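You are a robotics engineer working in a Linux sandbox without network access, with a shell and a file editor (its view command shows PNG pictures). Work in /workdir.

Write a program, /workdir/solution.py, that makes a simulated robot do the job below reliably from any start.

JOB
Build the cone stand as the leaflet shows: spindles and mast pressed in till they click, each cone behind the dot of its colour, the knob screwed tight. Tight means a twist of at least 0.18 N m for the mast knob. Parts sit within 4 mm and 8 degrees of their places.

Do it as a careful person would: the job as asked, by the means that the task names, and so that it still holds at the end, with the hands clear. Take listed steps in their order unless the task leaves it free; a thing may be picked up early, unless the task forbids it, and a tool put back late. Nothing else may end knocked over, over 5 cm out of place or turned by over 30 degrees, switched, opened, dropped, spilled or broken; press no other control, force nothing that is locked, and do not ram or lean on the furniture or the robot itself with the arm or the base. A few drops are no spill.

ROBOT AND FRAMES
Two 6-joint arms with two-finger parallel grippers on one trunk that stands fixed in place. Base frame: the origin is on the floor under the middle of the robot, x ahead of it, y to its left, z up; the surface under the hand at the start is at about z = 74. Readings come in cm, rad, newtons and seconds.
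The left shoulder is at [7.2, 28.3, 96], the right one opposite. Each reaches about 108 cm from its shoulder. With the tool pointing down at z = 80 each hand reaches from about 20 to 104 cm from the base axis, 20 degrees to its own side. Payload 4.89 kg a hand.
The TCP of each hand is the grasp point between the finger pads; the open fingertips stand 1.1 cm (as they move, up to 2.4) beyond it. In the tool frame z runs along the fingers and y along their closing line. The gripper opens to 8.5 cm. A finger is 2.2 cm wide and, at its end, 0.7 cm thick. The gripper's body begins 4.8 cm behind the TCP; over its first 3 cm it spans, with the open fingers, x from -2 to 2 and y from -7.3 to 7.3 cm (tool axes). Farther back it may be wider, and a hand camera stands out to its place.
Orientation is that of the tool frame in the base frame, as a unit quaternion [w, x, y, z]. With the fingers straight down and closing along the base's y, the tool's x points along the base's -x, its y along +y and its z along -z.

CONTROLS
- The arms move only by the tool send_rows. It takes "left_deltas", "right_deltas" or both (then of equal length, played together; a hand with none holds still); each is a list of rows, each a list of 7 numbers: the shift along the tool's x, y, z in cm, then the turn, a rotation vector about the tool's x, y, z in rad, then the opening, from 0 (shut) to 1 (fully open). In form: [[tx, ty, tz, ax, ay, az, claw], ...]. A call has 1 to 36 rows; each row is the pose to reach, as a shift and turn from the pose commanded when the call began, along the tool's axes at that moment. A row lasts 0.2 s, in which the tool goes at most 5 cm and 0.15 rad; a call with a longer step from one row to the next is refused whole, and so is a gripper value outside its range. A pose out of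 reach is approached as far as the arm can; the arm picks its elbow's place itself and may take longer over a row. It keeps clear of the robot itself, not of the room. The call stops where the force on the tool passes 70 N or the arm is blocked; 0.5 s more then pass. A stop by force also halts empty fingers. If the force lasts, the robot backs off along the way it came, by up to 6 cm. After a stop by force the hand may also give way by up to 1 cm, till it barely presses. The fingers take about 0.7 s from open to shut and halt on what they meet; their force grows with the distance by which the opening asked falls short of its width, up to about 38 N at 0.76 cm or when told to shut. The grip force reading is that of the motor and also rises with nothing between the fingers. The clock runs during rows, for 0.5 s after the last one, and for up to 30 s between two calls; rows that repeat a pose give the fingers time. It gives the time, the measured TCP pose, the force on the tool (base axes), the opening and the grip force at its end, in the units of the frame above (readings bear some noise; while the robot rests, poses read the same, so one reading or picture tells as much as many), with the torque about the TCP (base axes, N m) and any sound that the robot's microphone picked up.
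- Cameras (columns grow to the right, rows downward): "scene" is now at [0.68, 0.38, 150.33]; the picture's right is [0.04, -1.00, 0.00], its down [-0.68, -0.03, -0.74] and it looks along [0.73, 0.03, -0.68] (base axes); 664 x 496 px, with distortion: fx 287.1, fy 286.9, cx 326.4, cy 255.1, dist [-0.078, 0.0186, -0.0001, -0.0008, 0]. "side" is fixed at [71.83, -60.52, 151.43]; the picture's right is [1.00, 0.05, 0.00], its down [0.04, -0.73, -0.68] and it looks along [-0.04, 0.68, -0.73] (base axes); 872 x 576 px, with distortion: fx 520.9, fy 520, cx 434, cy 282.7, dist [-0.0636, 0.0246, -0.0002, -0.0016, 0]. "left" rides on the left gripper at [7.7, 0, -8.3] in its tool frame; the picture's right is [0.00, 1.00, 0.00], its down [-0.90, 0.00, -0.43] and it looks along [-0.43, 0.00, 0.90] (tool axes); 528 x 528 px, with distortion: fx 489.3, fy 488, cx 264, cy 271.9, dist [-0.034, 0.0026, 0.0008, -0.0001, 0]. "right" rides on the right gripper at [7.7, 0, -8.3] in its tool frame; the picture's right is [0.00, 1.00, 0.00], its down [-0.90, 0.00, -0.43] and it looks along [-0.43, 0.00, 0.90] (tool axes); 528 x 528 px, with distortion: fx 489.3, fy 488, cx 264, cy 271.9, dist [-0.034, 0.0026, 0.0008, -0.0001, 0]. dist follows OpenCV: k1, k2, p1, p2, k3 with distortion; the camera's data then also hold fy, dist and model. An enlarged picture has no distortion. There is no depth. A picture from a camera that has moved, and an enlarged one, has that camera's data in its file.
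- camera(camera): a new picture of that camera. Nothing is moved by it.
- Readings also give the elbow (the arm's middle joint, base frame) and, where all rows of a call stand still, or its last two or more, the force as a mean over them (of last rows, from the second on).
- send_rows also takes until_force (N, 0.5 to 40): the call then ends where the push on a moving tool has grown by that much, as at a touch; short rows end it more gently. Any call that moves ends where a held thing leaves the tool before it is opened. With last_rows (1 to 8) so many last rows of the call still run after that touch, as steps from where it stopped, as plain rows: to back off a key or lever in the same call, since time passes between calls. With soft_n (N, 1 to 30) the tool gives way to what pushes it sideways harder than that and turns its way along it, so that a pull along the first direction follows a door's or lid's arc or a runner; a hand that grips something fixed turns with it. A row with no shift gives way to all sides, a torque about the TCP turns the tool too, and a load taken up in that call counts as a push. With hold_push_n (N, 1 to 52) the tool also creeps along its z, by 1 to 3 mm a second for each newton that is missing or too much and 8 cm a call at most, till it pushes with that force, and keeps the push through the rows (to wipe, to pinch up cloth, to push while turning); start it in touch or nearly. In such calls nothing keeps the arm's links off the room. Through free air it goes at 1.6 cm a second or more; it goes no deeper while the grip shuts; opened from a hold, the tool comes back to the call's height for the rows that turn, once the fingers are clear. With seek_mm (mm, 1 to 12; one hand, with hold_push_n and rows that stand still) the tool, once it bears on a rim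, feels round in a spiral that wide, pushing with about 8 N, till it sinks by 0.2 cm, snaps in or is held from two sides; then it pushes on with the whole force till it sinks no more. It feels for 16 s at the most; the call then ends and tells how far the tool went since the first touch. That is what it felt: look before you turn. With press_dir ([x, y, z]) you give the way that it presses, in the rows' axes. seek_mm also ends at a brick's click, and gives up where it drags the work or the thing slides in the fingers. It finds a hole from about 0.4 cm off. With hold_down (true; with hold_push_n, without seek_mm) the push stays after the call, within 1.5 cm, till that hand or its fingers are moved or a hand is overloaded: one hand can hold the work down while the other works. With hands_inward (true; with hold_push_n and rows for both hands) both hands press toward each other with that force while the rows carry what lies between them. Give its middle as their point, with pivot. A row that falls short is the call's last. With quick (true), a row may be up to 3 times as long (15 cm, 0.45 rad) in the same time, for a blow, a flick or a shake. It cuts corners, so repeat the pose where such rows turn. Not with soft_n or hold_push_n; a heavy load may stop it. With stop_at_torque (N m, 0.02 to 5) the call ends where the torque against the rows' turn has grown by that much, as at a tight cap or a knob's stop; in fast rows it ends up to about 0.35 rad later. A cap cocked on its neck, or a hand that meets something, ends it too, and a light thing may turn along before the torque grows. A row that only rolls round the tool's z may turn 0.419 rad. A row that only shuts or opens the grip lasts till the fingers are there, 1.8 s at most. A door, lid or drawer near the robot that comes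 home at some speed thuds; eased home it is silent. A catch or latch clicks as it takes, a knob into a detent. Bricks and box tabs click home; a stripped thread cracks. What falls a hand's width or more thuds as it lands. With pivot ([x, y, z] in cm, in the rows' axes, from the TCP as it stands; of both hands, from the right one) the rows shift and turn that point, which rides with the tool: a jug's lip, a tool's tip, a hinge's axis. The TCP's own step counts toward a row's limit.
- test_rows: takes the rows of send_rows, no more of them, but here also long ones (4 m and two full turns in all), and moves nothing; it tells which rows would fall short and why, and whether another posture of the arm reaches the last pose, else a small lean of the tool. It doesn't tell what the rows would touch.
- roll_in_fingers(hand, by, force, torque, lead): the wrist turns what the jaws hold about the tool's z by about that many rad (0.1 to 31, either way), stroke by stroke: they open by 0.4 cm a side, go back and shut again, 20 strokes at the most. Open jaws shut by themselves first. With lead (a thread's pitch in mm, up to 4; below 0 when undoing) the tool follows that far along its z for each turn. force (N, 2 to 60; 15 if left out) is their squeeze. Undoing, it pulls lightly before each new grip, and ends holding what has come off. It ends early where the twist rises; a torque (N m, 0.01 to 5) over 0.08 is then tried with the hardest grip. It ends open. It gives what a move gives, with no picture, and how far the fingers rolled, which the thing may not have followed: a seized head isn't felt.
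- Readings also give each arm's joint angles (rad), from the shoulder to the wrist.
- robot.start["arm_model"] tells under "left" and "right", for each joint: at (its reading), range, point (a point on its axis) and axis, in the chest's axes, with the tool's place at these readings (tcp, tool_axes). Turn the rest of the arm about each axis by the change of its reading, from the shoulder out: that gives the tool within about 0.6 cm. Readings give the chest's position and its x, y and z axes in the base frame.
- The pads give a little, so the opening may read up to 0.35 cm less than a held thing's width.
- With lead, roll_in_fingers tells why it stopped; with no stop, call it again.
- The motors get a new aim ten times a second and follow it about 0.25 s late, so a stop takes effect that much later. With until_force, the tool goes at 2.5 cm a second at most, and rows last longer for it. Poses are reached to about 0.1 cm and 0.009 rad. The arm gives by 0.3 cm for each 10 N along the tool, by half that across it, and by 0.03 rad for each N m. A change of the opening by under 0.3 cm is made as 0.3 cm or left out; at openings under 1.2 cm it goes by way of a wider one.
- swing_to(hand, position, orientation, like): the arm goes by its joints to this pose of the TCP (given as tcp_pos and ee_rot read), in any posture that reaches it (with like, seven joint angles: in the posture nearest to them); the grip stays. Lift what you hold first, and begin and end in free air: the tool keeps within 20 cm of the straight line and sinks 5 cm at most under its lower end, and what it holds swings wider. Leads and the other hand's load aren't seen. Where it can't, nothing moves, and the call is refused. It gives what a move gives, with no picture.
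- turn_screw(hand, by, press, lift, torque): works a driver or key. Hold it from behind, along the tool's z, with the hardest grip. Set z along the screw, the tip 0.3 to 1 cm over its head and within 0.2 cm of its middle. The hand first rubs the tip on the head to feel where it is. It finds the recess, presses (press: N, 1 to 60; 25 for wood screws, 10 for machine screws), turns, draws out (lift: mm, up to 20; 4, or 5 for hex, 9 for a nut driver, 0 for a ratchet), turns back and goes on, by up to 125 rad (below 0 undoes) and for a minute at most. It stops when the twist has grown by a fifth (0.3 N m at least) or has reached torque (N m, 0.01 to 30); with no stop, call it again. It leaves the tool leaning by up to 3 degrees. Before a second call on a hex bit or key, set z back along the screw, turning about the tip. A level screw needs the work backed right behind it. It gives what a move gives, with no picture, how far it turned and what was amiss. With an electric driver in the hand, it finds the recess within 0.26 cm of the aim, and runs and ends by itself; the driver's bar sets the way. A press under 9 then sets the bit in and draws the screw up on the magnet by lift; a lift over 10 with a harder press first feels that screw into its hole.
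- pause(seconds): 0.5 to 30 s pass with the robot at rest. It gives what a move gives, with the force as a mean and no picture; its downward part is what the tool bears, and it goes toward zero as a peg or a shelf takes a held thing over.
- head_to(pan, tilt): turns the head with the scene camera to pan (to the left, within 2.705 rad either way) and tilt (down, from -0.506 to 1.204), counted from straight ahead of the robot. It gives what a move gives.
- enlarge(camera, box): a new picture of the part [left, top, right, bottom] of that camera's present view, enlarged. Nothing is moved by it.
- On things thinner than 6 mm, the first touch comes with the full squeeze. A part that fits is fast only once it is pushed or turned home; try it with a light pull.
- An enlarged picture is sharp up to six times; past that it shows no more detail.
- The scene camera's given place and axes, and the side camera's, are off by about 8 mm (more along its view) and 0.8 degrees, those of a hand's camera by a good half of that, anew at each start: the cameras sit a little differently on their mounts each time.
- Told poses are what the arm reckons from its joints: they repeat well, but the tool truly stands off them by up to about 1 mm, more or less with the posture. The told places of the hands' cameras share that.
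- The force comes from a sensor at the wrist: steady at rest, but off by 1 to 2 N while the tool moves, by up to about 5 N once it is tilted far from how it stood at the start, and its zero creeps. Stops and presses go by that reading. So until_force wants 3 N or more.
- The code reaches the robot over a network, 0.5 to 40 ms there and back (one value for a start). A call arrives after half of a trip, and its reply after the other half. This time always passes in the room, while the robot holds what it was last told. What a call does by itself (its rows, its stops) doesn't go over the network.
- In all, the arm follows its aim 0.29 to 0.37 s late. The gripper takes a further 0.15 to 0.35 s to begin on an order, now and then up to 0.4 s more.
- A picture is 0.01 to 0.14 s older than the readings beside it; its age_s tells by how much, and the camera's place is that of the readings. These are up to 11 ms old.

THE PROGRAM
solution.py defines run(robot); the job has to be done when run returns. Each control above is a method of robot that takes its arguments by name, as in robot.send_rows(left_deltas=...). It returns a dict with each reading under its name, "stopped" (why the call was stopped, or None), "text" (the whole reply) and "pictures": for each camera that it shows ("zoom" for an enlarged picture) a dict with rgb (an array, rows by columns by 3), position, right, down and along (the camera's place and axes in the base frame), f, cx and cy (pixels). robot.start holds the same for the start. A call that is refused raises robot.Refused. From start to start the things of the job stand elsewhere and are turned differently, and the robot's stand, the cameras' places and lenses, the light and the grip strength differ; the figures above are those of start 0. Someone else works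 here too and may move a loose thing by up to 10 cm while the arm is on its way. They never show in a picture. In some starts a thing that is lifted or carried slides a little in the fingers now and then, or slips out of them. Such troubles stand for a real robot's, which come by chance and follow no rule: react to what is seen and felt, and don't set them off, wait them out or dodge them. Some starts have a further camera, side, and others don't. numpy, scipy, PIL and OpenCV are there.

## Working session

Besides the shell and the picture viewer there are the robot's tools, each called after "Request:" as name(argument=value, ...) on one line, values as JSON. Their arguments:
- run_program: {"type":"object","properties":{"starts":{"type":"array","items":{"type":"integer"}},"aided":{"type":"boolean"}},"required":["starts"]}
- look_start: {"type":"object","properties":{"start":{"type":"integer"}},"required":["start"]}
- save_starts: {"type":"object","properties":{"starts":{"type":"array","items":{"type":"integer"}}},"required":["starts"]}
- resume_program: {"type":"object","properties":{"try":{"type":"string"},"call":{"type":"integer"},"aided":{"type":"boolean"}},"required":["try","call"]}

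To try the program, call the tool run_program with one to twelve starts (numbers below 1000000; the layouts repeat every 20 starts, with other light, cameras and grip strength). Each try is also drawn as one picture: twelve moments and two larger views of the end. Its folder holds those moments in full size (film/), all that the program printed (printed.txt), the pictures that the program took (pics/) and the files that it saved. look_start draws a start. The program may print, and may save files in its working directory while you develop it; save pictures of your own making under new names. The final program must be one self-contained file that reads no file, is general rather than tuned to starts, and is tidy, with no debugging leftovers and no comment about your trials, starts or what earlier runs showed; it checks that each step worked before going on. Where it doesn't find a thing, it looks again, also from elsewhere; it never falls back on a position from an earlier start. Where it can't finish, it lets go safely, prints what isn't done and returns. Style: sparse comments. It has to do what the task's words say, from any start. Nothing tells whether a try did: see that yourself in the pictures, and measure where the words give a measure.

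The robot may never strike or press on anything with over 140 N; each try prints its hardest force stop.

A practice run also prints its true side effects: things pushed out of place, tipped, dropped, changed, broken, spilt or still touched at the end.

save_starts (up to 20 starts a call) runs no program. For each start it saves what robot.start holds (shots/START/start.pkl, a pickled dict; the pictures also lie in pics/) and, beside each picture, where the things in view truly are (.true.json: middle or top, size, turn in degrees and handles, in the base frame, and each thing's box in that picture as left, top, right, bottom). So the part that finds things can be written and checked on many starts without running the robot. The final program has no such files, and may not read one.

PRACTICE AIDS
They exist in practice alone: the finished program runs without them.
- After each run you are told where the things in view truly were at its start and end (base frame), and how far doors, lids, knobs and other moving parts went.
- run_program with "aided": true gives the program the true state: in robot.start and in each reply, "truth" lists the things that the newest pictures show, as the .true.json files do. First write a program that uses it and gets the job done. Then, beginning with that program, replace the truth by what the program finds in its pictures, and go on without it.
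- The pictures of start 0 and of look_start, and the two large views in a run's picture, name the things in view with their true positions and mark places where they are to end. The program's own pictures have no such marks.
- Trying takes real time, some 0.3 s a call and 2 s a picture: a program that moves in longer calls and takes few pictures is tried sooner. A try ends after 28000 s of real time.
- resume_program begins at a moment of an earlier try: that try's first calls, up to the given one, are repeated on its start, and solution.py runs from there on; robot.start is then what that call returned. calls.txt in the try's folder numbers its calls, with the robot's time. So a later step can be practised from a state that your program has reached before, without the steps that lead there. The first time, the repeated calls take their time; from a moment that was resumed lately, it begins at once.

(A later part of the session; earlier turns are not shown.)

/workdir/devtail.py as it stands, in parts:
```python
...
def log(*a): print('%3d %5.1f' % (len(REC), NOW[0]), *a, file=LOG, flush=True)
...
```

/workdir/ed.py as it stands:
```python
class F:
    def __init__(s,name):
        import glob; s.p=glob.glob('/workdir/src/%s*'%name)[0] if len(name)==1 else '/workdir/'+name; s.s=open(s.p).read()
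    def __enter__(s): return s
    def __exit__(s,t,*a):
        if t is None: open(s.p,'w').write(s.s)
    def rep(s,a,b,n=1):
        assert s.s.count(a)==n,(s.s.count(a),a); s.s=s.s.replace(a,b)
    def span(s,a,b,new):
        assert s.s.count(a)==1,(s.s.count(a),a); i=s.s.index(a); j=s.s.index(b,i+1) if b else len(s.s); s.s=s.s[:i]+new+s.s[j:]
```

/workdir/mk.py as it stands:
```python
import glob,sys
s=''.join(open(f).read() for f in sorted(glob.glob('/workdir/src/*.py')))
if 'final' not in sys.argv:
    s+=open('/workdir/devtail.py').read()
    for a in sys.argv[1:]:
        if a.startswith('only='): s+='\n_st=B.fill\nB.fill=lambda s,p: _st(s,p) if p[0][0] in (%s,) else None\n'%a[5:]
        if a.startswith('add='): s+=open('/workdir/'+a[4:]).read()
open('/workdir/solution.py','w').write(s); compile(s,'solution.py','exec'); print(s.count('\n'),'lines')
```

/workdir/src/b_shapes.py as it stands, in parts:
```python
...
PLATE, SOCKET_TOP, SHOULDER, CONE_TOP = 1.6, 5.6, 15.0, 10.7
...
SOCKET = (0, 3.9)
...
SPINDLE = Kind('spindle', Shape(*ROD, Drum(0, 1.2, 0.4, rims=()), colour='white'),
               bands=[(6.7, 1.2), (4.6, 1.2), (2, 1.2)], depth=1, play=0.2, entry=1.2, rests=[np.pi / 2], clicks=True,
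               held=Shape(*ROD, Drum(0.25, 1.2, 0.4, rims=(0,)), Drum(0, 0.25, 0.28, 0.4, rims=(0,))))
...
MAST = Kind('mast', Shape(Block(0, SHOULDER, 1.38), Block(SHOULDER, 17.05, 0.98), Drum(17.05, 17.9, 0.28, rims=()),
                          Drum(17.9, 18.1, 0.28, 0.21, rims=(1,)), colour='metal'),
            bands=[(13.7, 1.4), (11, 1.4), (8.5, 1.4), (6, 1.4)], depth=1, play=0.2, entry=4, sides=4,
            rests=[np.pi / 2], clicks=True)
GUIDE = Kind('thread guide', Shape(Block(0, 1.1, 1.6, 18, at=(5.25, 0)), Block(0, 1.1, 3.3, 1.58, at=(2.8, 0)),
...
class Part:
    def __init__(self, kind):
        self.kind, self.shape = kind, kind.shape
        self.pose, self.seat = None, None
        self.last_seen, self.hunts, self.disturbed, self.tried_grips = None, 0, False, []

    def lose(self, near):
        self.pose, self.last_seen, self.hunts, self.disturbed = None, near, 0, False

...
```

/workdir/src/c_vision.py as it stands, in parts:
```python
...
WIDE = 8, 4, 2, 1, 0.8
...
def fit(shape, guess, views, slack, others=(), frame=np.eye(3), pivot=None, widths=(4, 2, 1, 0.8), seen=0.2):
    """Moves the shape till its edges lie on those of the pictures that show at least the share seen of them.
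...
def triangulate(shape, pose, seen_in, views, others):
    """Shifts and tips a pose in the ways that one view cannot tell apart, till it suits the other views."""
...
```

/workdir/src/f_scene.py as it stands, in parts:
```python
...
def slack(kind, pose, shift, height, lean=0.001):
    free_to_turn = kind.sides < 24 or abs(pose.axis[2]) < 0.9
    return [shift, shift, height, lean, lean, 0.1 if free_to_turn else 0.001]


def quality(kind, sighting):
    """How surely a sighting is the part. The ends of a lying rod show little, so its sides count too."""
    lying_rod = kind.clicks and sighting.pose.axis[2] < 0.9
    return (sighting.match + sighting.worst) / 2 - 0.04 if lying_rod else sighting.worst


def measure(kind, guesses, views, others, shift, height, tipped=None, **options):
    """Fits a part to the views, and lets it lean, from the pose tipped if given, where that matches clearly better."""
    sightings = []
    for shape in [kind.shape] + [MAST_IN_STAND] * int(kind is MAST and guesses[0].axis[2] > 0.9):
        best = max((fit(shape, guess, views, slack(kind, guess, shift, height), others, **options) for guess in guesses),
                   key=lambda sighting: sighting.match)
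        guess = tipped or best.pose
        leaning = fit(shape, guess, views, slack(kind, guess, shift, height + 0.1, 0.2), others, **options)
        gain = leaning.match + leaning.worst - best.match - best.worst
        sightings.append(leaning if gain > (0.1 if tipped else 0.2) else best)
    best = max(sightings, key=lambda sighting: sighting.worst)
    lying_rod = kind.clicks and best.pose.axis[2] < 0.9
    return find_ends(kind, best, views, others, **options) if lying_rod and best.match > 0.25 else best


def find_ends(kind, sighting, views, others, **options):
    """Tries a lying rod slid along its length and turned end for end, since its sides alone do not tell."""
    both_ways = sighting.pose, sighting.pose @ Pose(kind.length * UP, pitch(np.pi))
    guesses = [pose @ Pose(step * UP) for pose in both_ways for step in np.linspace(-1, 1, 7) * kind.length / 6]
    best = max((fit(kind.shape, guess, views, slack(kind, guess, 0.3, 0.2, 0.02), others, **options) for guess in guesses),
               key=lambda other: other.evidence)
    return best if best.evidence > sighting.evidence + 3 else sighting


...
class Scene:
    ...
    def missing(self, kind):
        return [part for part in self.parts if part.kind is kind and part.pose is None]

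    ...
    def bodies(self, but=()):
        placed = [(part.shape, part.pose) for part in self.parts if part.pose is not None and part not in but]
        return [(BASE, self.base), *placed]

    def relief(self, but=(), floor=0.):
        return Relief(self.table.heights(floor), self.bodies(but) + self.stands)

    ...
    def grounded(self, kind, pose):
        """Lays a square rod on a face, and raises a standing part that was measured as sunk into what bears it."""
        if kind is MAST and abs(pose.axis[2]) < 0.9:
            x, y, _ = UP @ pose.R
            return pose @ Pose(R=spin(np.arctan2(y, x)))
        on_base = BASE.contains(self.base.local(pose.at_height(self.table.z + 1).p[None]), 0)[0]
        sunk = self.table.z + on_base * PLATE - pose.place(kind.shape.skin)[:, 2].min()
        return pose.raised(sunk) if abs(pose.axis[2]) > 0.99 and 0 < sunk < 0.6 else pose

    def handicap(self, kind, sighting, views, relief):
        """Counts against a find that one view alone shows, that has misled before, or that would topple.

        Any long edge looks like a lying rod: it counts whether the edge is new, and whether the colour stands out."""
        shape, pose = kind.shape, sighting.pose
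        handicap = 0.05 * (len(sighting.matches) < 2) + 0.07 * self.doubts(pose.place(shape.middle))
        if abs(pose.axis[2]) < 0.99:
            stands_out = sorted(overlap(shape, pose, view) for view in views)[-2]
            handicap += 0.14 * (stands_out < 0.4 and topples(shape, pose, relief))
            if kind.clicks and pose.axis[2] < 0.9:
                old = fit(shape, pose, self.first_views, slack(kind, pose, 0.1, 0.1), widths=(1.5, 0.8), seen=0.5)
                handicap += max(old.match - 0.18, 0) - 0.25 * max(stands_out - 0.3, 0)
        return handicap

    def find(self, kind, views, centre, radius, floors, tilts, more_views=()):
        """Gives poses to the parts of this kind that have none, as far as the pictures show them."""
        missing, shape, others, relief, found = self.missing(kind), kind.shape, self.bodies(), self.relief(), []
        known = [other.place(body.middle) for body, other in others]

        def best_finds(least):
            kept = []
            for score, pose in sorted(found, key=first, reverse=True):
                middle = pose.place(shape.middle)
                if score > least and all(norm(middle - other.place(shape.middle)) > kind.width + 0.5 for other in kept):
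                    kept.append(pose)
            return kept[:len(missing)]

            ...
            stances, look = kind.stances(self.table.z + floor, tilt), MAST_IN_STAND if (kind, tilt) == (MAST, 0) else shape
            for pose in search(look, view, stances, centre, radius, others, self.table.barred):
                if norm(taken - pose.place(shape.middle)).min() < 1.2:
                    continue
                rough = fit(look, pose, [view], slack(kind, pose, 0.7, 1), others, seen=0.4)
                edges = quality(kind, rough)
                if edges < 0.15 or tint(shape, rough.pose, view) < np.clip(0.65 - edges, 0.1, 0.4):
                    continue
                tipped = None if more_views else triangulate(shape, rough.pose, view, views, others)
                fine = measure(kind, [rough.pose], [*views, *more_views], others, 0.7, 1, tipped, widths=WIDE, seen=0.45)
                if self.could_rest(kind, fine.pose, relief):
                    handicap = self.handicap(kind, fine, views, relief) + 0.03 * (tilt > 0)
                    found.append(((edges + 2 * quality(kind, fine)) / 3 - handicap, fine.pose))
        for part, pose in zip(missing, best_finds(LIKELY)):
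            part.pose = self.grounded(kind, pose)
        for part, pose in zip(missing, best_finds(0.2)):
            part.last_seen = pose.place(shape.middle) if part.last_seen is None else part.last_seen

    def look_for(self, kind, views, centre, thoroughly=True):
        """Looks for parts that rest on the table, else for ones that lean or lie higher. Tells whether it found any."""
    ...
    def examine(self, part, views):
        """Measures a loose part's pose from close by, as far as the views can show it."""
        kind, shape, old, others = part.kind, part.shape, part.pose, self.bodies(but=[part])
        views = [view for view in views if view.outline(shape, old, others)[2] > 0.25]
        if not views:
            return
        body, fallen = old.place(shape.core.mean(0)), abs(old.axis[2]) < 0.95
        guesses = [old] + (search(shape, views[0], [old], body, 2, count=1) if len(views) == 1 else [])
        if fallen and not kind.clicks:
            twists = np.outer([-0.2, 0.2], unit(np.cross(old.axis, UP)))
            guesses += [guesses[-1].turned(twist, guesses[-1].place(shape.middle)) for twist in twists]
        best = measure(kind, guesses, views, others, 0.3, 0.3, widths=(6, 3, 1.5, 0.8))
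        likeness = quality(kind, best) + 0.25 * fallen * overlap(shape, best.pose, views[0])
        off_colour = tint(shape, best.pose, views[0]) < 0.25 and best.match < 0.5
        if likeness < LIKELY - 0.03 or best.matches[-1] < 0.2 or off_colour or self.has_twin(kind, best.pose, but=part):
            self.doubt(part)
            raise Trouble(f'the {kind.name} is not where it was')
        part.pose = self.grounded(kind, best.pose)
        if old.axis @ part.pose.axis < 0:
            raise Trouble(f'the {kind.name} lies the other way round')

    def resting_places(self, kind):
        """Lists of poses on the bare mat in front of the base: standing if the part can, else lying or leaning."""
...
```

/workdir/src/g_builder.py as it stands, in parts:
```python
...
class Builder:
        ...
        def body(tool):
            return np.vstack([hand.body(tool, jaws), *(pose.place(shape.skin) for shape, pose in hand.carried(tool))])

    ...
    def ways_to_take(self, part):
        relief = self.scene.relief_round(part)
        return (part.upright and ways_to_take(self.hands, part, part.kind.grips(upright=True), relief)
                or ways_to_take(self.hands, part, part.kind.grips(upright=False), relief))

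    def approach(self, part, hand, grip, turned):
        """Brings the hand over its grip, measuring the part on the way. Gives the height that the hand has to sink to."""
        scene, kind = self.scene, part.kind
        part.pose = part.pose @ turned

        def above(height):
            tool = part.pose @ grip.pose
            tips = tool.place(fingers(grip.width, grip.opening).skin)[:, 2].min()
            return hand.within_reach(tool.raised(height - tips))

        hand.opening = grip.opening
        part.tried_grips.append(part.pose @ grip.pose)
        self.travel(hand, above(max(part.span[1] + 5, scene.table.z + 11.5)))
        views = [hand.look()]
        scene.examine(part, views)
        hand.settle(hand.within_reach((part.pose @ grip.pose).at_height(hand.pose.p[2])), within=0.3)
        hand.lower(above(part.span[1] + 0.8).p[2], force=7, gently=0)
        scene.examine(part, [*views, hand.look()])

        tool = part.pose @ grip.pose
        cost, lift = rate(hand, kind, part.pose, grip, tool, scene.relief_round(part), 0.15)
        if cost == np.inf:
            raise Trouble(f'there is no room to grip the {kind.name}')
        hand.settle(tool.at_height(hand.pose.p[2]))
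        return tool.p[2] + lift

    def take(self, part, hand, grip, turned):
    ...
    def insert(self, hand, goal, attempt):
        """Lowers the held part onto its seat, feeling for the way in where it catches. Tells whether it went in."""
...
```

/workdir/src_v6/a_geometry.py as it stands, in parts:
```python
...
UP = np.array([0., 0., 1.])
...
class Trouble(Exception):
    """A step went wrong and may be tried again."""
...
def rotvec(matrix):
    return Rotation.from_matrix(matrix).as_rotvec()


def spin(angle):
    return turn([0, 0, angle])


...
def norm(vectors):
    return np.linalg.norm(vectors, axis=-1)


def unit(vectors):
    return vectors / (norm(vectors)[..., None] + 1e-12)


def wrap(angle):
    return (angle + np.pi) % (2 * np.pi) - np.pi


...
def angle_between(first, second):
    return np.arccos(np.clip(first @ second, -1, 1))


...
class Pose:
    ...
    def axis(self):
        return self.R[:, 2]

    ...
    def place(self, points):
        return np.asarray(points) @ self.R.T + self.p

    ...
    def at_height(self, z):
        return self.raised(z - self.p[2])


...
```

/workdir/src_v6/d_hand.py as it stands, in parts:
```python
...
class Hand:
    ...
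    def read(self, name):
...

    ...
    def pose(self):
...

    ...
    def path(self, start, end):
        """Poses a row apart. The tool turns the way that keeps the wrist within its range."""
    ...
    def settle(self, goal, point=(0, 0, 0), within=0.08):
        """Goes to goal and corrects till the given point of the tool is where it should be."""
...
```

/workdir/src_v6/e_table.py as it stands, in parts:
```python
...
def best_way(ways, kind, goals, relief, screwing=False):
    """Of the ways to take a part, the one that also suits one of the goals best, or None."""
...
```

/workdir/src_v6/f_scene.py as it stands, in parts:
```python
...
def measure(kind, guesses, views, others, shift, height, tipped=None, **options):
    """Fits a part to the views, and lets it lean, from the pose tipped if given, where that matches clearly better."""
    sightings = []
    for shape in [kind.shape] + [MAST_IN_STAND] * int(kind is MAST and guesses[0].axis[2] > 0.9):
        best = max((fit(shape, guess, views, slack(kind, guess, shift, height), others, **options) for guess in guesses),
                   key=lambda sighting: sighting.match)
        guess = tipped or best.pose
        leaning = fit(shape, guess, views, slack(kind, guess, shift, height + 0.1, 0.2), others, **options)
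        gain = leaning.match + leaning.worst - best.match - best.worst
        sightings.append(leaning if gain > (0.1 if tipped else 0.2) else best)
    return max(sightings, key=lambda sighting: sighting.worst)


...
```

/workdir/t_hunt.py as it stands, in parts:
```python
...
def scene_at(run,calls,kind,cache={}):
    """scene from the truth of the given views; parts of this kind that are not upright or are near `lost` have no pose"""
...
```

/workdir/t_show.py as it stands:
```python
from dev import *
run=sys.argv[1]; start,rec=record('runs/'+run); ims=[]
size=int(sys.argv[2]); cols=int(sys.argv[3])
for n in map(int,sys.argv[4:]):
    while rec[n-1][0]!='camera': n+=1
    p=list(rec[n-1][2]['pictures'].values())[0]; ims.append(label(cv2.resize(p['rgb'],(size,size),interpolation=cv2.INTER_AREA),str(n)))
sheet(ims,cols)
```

View /workdir/v/a.png

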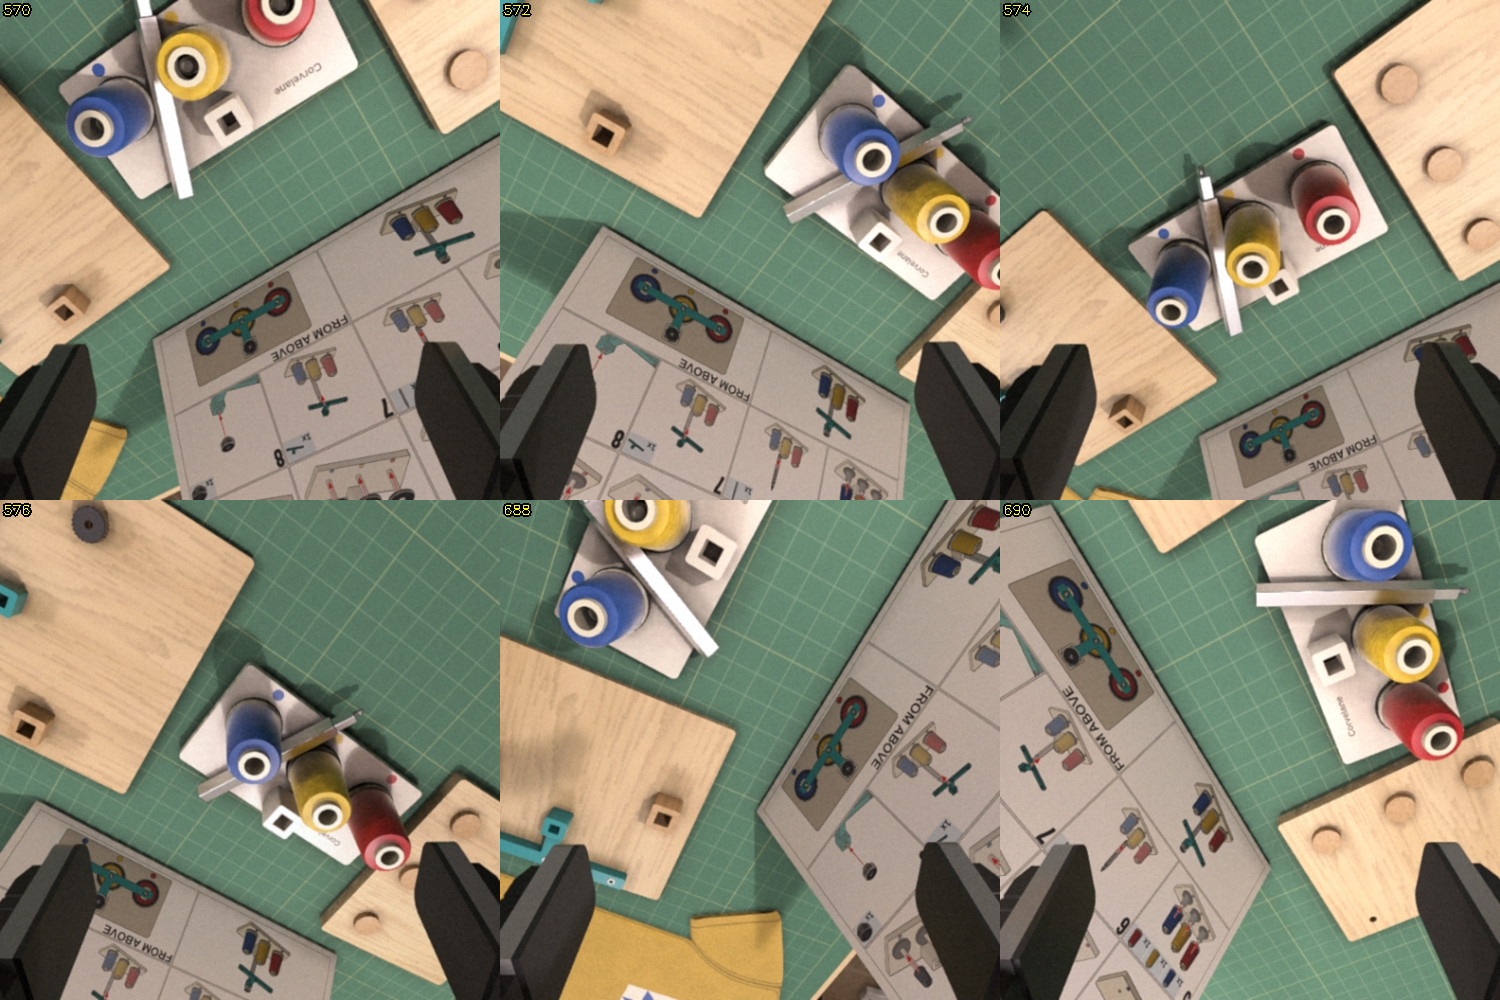

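```bash
cd /workdir && cp -r src src_v7 && cat > /tmp/e1.py <<'EOF'
from ed import F
with F('f') as f:
    f.rep('''    best = max(sightings, key=lambda sighting: sighting.worst)
    lying_rod = kind.clicks and best.pose.axis[2] < 0.9
    return find_ends(kind, best, views, others, **options) if lying_rod and best.match > 0.25 else best
''','''    return max(sightings, key=lambda sighting: sighting.worst)
''')
    f.rep('''    lying_rod = kind.clicks and sighting.pose.axis[2] < 0.9
    return (sighting.match + sighting.worst) / 2 - 0.04 if lying_rod else sighting.worst
''','''    return (sighting.match + sighting.worst) / 2 - 0.04 if is_lying_rod(kind, sighting.pose) else sighting.worst
''')
    f.rep('''def quality(kind, sighting):''','''def is_lying_rod(kind, pose):
    return kind.clicks and pose.axis[2] < 0.9


def quality(kind, sighting):''')
    f.rep('''def find_ends(kind, sighting, views, others, **options):''','''def find_ends(kind, sighting, views, others):''')
    f.rep('''    best = max((fit(kind.shape, guess, views, slack(kind, guess, 0.3, 0.2, 0.02), others, **options) for guess in guesses),
               key=lambda other: other.evidence)
''','''    best = max((fit(kind.shape, guess, views, slack(kind, guess, 0.3, 0.2, 0.02), others, widths=WIDE, seen=0.45)
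                for guess in guesses), key=lambda other: other.evidence)
''')
    f.rep('''            return pose @ Pose(R=spin(np.arctan2(y, x)))''','''            return pose @ Pose(R=spin(wrap(4 * np.arctan2(y, x)) / 4))''')
    f.rep('''            if kind.clicks and pose.axis[2] < 0.9:
                old =''','''            if is_lying_rod(kind, pose):
                old =''')
    f.rep('''                tipped = None if more_views else triangulate(shape, rough.pose, view, views, others)
                fine = measure(kind, [rough.pose], [*views, *more_views], others, 0.7, 1, tipped, widths=WIDE, seen=0.45)
''','''                tipped = None if more_views else triangulate(shape, rough.pose, view, views, others)
                fine = measure(kind, [rough.pose], all_views, others, 0.7, 1, tipped, widths=WIDE, seen=0.45)
                if is_lying_rod(kind, fine.pose) and fine.match > 0.25:
                    fine = find_ends(kind, fine, all_views, others)
''')
    f.rep('''        known = [other.place(body.middle) for body, other in others]
''','''        known, all_views = [other.place(body.middle) for body, other in others], [*views, *more_views]
''')
    f.rep('''            part.pose = self.grounded(kind, pose)
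        for part''','''            part.pose, part.views = self.grounded(kind, pose), views if is_lying_rod(kind, pose) else []
        for part''')
    f.rep('''        best = measure(kind, guesses, views, others, 0.3, 0.3, widths=(6, 3, 1.5, 0.8))''','''        best = measure(kind, guesses, part.views + views, others, 0.3, 0.3, widths=(6, 3, 1.5, 0.8))''')
    f.rep('''        if old.axis @ part.pose.axis < 0:
            raise Trouble(f'the {kind.name} lies the other way round')''','''        if norm(rotvec(part.pose.R @ old.R.T)) > 0.6:
            raise Trouble(f'the {kind.name} is turned otherwise than it seemed')''')
with F('b') as f:
    f.rep('''        self.pose, self.seat = None, None
''','''        self.pose, self.seat, self.views = None, None, []
''')
    f.rep('''        self.pose, self.last_seen, self.hunts, self.disturbed = None, near, 0, False''','''        self.pose, self.views, self.last_seen, self.hunts, self.disturbed = None, [], near, 0, False''')
    f.rep('''bands=[(13.7, 1.4), (11, 1.4), (8.5, 1.4), (6, 1.4)], depth=1, play=0.2, entry=4, sides=4,
            rests=[np.pi / 2], clicks=True)''','''bands=[(13.7, 1.4), (11, 1.4), (8.5, 1.4), (6, 1.4), (16.1, 1), (1.5, 1.4)], depth=1, play=0.2, entry=4,
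            sides=4, rests=[np.pi / 2], clicks=True)''')
with F('g') as f:
    f.rep('''        hand.settle(tool.at_height(hand.pose.p[2]))
        return tool.p[2] + lift''','''        hand.settle(tool.at_height(hand.pose.p[2]))
        part.views = []
        return tool.p[2] + lift''')
EOF
python3 - <<'EOF'
import sys; sys.path.insert(0,'/workdir'); exec(open('/tmp/e1.py').read())
EOF
cat > t_ex2.py <<'EOF'
from dev import *
import re,t_hunt,dev
dev.DBG=lambda *a:None
for run in sys.argv[1:]:
    L=[l for l in open(f'runs/{run}/log.txt')]
    cams=[int(l.split()[0]) for l in L if '  cam' in l]
    for i,l in enumerate(L):
        m=re.match(r"\s*(\d+)\s+\S+ find \('(mast|spindle)'.*tilt(\d+)",l)
        if not m or int(m[1])<70: continue
        n=int(m[1]); kind={'mast':MAST,'spindle':SPINDLE}[m[2]]
        nxt=[k for k in L[i:] if re.match(r'\s*\d+\s+\S+ (plan|drag|find \()',k)][1:2]
        if not nxt or ' plan '+m[2] not in nxt[0]: continue
        ps=[(np.array(a.split(),float),np.array(b.split(),float)) for a,b in re.findall(r"'\[([^\]]*)\] ax\[([^\]]*)\]",l)]
        ps=[q for q in ps if q[1][2]<.9]
        if not ps: continue
        hv=[c for c in cams if c<=n][-2:]; ev=[c for c in cams if c>n][:2]
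        sc,views,true=t_hunt.scene_at(run,hv,kind); V=t_hunt.scene_at.__defaults__[0][run][1]
        if not true: print(run,n,'no truth'); continue
        p,a=ps[0]; a=unit(a); x=unit(UP-a*a[2]); pose=Pose(p,np.c_[x,np.cross(a,x),a]); part=sc.missing(kind)[0]
        c=min((np.array(t['centre']) for t in true),key=lambda c:norm(c-pose.place(kind.shape.middle)))
        if norm(V[ev[1]].tool.p[:2]-V[ev[0]].tool.p[:2])>3: ev=ev[:1]
        print(run,n,kind.name,'ax%.2f'%a[2],'hunt',pose.place(kind.shape.middle)-c)
        for old in [],views:
            part.pose,part.views=pose,old; out=[]
            for k in range(len(ev)):
                try:
                    sc.examine(part,[V[e] for e in ev[:k+1]]); s=fit(kind.shape,part.pose,[V[ev[k]]],[.001]*6,sc.bodies(but=[part]),widths=(.8,))
                    out.append('%s dax%.2f m%.2f'%(part.middle-c,angle_between(a,part.pose.axis),s.match))
                except Trouble as e: out.append(str(e)); sc.doubtful_spots=[]; break
            print('    ',len(old),*out,flush=True)
    t_hunt.scene_at.__defaults__[0].clear()
EOF
export OMP_NUM_THREADS=1; (timeout 550 python3 t_ex2.py 031_start62 031_start63 031_start65 > /tmp/o1 2>&1 &  timeout 550 python3 t_ex2.py 031_start69 031_start71 031_start73 > /tmp/o2 2>&1; wait); cat /tmp/o1 /tmp/o2 | cut -c1-200
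```

```text
031_start62 109 spindle ax-0.00 hunt [ 0.007 -0.127  0.073]
     0 [-0.02  -0.133 -0.002] dax0.01 m0.77 [ 0.018 -0.134 -0.013] dax0.01 m0.66
     2 [-0.005 -0.134  0.024] dax0.01 m0.70 [ 0.016 -0.129 -0.014] dax0.01 m0.64
031_start62 355 mast ax-0.00 hunt [ 0.032 -0.107 -0.22 ]
     0 [-0.064 -0.048 -0.111] dax0.00 m0.66 [-0.078 -0.05  -0.052] dax0.00 m0.63
     2 [-0.06  -0.066 -0.095] dax0.00 m0.64 [-0.074 -0.055 -0.051] dax0.00 m0.63
031_start62 368 mast ax0.00 hunt [ 0.053 -0.089 -0.13 ]
     0 [-0.064  0.026  0.094] dax0.00 m0.77
     2 [-0.059 -0.089 -0.207] dax0.01 m0.53
031_start63 303 mast ax-0.00 hunt [ 0.052  0.023 -0.01 ]
     0 [-0.009  0.024 -0.071] dax0.01 m0.91 [-0.005  0.032 -0.06 ] dax0.01 m0.87
     2 [-0.005  0.037  0.033] dax0.01 m0.87 [-0.004  0.045  0.024] dax0.01 m0.84
031_start65 109 spindle ax0.00 hunt [-0.075 -0.275  0.083]
     0 [-0.014  0.016  0.045] dax0.00 m0.72 [ 0.005 -0.017  0.067] dax0.00 m0.66
     2 [-0.031  0.045 -0.222] dax0.00 m0.64 [-0.012  0.069 -0.255] dax0.00 m0.52
031_start65 386 mast ax0.49 hunt [-0.097  0.036  0.142]
     0 the mast is not where it was
     2 [-0.234  0.038 -0.137] dax0.00 m0.30
031_start65 394 mast ax0.48 hunt [-0.116  0.094  0.078]
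     0 [-0.337  0.263 -0.448] dax0.00 m0.53 [-0.404  0.4   -0.731] dax0.00 m0.52
     2 [-0.221  0.004 -0.08 ] dax0.00 m0.37 [-0.232  0.042 -0.046] dax0.00 m0.45
031_start65 505 mast ax0.00 hunt [-0.092  0.122 -0.01 ]
     0 [-0.068  0.083 -0.002] dax0.00 m0.73 [-0.109  0.104  0.046] dax0.00 m0.52
     2 [-0.103  0.103  0.026] dax0.00 m0.72 [-0.105  0.104  0.043] dax0.00 m0.52
031_start65 527 mast ax0.50 hunt [-0.038  0.034 -0.053]
     0 [-0.389  0.323 -0.567] dax0.12 m0.50 [-0.502  0.575 -0.842] dax0.12 m0.59
     2 [-0.06  -0.013  0.092] dax0.01 m0.13 [-0.257 -0.04   0.061] dax0.01 m0.48
031_start69 77 spindle ax0.00 hunt [-0.001  0.083  0.003]
     0 [0.011 0.068 0.075] dax0.01 m0.63 [0.031 0.068 0.082] dax0.01 m0.66
     2 [0.009 0.077 0.018] dax0.01 m0.62 [0.033 0.071 0.036] dax0.01 m0.61
031_start69 339 mast ax0.46 hunt [0.038 0.08  0.059]
     0 [-0.296  0.208 -0.914] dax0.08 m0.65 [-0.323  0.281 -1.079] dax0.08 m0.66
     2 [-0.011  0.074  0.085] dax0.01 m0.06 [-0.17  -0.026  0.066] dax0.01 m0.56
031_start69 445 mast ax0.00 hunt [ 0.063  0.023 -0.06 ]
     0 [ 0.073  0.122 -0.168] dax0.00 m0.67 [ 0.128  0.174 -0.131] dax0.00 m0.44
     2 [ 0.02   0.057 -0.04 ] dax0.00 m0.61 [ 0.026  0.059 -0.022] dax0.00 m0.46
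031_start71 107 spindle ax-0.00 hunt [ 0.004  0.017 -0.027]
     0 [-0.044  0.028  0.063] dax0.00 m0.79 [-0.053  0.033  0.123] dax0.00 m0.74
     2 [-0.011  0.022  0.   ] dax0.00 m0.74 [-0.038  0.03   0.102] dax0.00 m0.74
031_start71 359 mast ax-0.08 hunt [ 0.23   0.053 -0.084]
     0 [ 0.009 -0.019 -0.007] dax0.00 m0.92 [ 0.038 -0.012  0.046] dax0.01 m0.81
     2 [ 0.026  0.039 -0.009] dax0.01 m0.86 [ 0.067  0.028 -0.035] dax0.01 m0.80
031_start71 405 mast ax-0.00 hunt [ 0.018 -0.022 -0.08 ]
     0 [ 0.427  0.423 -0.479] dax0.02 m0.82 [ 0.289  0.303 -0.285] dax0.02 m0.37
     2 [-0.027  0.015  0.05 ] dax0.01 m0.45 [-0.029  0.027  0.061] dax0.00 m0.52
031_start71 426 mast ax-0.00 hunt [-0.011  0.035 -0.02 ]
     0 [ 0.282  0.277 -0.337] dax0.02 m0.70 [ 0.446  0.377 -0.363] dax0.01 m0.51
     2 [-0.018  0.088 -0.04 ] dax0.01 m0.64 [0.017 0.102 0.007] dax0.01 m0.38
031_start73 154 spindle ax-0.00 hunt [-0.059 -0.019 -0.137]
     0 [-0.047 -0.01  -0.015] dax0.00 m0.70 [-0.035  0.014  0.069] dax0.00 m0.71
     2 [-0.054 -0.038 -0.082] dax0.00 m0.69 [-0.046 -0.031 -0.002] dax0.00 m0.69
031_start73 228 spindle ax0.00 hunt [ 0.044 -0.035 -0.207]
     0 the spindle is not where it was
     2 [ 0.038 -0.044 -0.264] dax0.00 m0.42 [ 0.038 -0.046 -0.299] dax0.00 m0.00
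031_start73 544 mast ax-0.08 hunt [0.23  0.039 0.098]
     0 [ 0.068 -0.046 -0.181] dax0.00 m0.85 [ 0.06  -0.07  -0.516] dax0.06 m0.69
     2 [ 0.067 -0.053 -0.219] dax0.00 m0.85 [ 0.048 -0.043 -0.185] dax0.00 m0.64
031_start73 610 mast ax-0.00 hunt [20.6  24.58 -0.05]
     0 the mast is not where it was
     2 the mast is not where it was
```

```bash
cd /workdir && ./lg 031_start73 '.' 170 | awk '$1>=222 && $1<=262'; OMP_NUM_THREADS=1 python3 t_show.py 031_start73 500 3 226 228 229 232 
```

```text
224 620.0 find ('spindle', ['None'])
228 638.6 find ('spindle', ['[66.91 16.13 76. ] ax[ 0.13 -0.99 0. ] yaw-83 ERR[ 0.03 -0.04 -0.19] tilt90 yaw-173.0'])
228 638.6 hunt ok
228 638.6 ways_to_take ('spindle', 40, np.float64(5.5))
228 638.6 plan spindle right z4.6 tilt1.26 w1.2/2.1 [67.55 11.13 77.34] ax[-0.04 0.31 -0.95] yaw-83
231 662.4 examine spindle [66.88 16.16 76.16] ax[ 0.13 -0.99 0. ] yaw98 m[0.4 0.38] w[0.15 0.28] tint1.00 ERR[ 0.02 0 -0.05] tilt90 yaw-173.0
233 666.6 examine spindle [66.88 16.12 76.22] ax[ 0.13 -0.99 0. ] yaw98 m[0.39 0.37] w[0.04 0.25] tint1.00 ERR[ 0.03 -0.04 0.01] tilt90 yaw-173.0
235 670.5 take hold [-4.12 0 3.57] ax[ 0.95 0. -0.31] yaw180 w1.19
239 678.3 check_hold hold [-4.19 -0.02 3.49] ax[ 0.95 0 -0.31] yaw180 0.61/0.54 n16 first0.57 best0.59 ERR[ 0.04 0.04 -0.06] tilt0 yaw-89.0
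239 678.3 track_base [69.73 7.24 73.99] ax[ 0. 0 1.] yaw-93 m[0.76] w[0.65]
244 687.8 insert True try0 left0.00 ['snap']
255 710.7 push_home ok
256 710.7 track_base [69.69 7.15 74.08] ax[0. 0. 1.] yaw-93 m[0.67] w[0.65]
256 710.7 sits True m[0.77] w[0.49] off[ 0.06 0.04 -0.1 ]
256 710.7 finish ==== DONE spindle
256 710.7 ways_to_take ('felt pad', 26, np.float64(2.6))
256 710.7 plan felt pad left z0.3 tilt0.00 w5.4/7.1 [71.51 25.32 78. ] ax[0 0 -1.] yaw180
260 721.0 examine felt pad [71.7 25.26 76.45] ax[0. 0. 1.] yaw-0 m[0.61 0.66] w[0.59 0.63] tint1.00 ERR[ 0.1 -0.04 -0.05] tilt0 yaw-89.0
262 725.0 examine felt pad [71.69 25.27 76.46] ax[0. 0. 1.] yaw-0 m[0.59 0.63] w[0.55 0.61] tint1.00 ERR[ 0.09 -0.03 -0.04] tilt0 yaw-89.0
```

View /workdir/v/a.png

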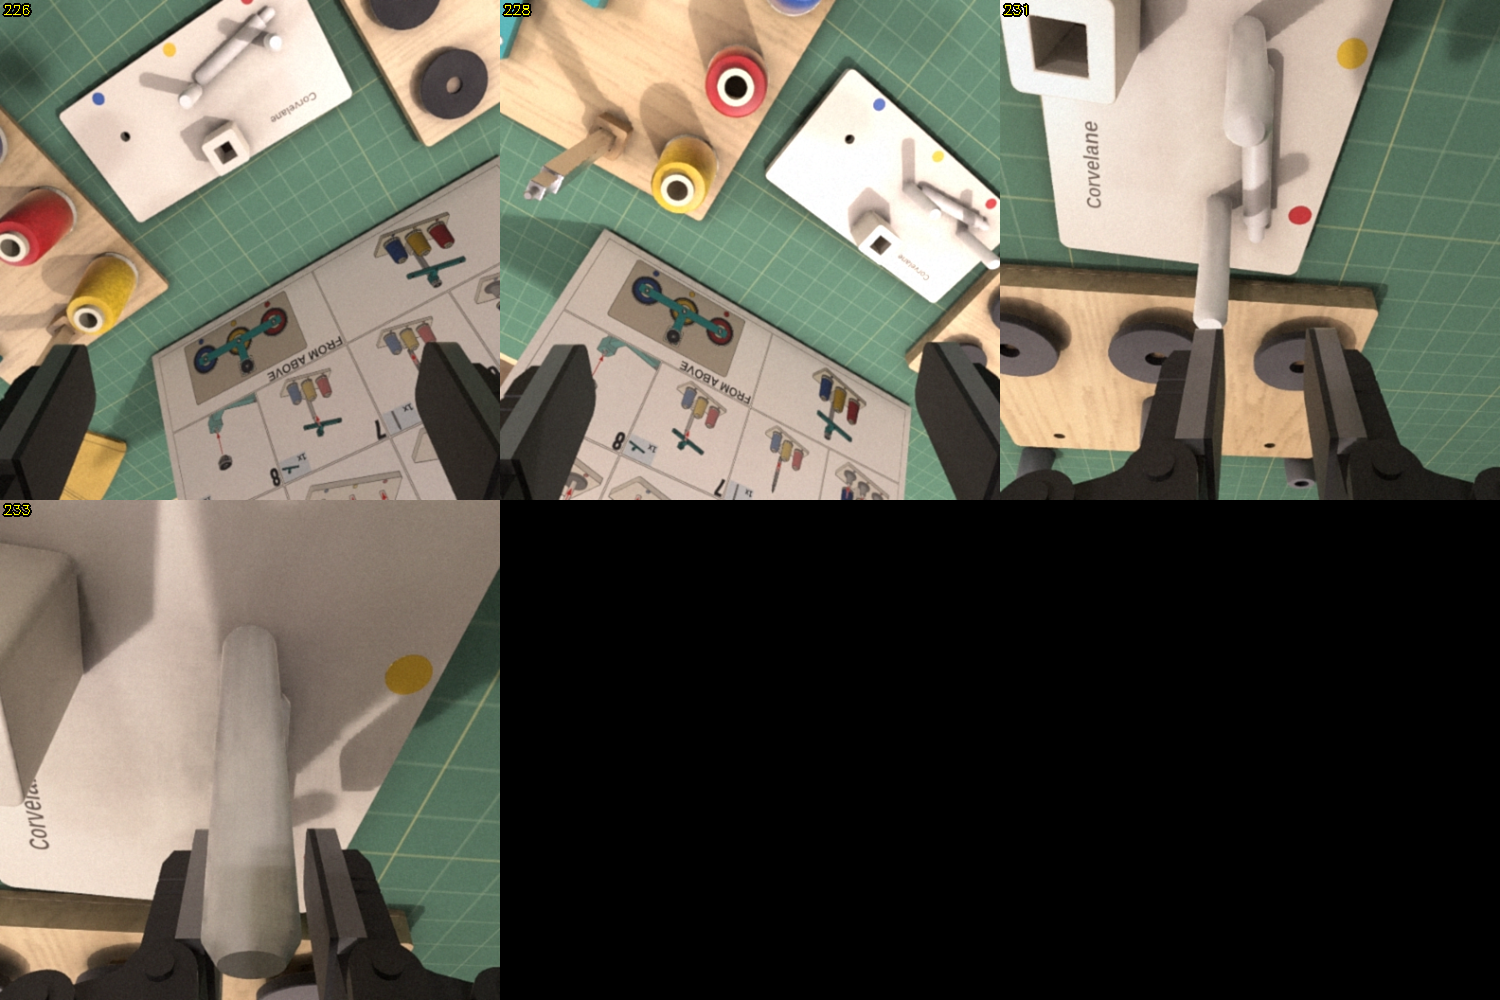

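```bash
cd /workdir && cat > t_w.py <<'EOF'
from dev import *
import t_hunt,dev
dev.DBG=lambda *a:None
run='031_start73'
sc,views,true=t_hunt.scene_at(run,(570,572),MAST); b=t_hunt.scene_at.__defaults__[0][run][0]
part=sc.missing(MAST)[0]; sc.look_for(MAST,views,np.array(true[0]['centre']),False); print(part.pose.p,part.pose.axis,sc.base.p)
b.scene=sc; t=time.time()
W=b.ways_to_take(part); print(len(W),time.time()-t)
for c,h,g,tu in W[:8]: print('%.1f'%c,h.side,g.point,g.opening,(part.pose@tu@g.pose).axis)
seat=Pose((*SOCKET,PLATE),spin(-np.pi/2)); goals=[sc.base@seat@t for t in MAST.alike]
w=best_way(W,MAST,goals,sc.relief([part])); print(w and (w[0].side,w[1].point,w[1].pose.axis))
for goals in sc.resting_places(MAST):
    w=best_way(W,MAST,goals,sc.relief([part])); print(w and (w[0].side,w[1].point,w[1].pose.axis),goals[0].p,goals[0].axis); 
    if w: break
EOF
OMP_NUM_THREADS=1 python3 t_w.py
```

```text
[77.043 -0.56  75.983] [-0.889  0.446  0.107] [69.737  7.179 73.995]
78 0.24923992156982422
5.8 left [0.  0.  1.5] 3.0999999999999996 [ 0.044 -0.022 -0.999]
5.9 right [0.  0.  1.5] 3.0999999999999996 [ 0.044 -0.022 -0.999]
6.0 left [0.  0.  1.5] 3.0999999999999996 [-0.096  0.048 -0.994]
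6.1 right [0.  0.  1.5] 3.0999999999999996 [-0.096  0.048 -0.994]
6.2 right [0.  0.  1.5] 3.0999999999999996 [ 0.044 -0.022 -0.999]
6.4 right [0.  0.  1.5] 3.0999999999999996 [-0.096  0.048 -0.994]
7.4 left [0.  0.  1.5] 3.0999999999999996 [-0.234  0.117 -0.965]
7.5 right [0.  0.  1.5] 3.0999999999999996 [-0.234  0.117 -0.965]
('left', array([ 0. ,  0. , 16.1]), array([-0.707,  0.   , -0.707]))
('left', array([0. , 0. , 1.5]), array([-1.,  0., -0.])) [40.162  2.475 74.685] [0.866 0.5   0.   ]
```

```bash
cd /workdir && cat > x_cfg.py <<'EOF'

CAP = 1700
SEED = 3
COUNTS = {'mast': 3}
SKIP = ['thread guide', 'knob']
EOF
cat x_cfg.py x_rep.py > x_all.py && python3 mk.py add=x_all.py && python3 -c "import ast;ast.parse(open('solution.py').read())"
```

```text
1923 lines
```

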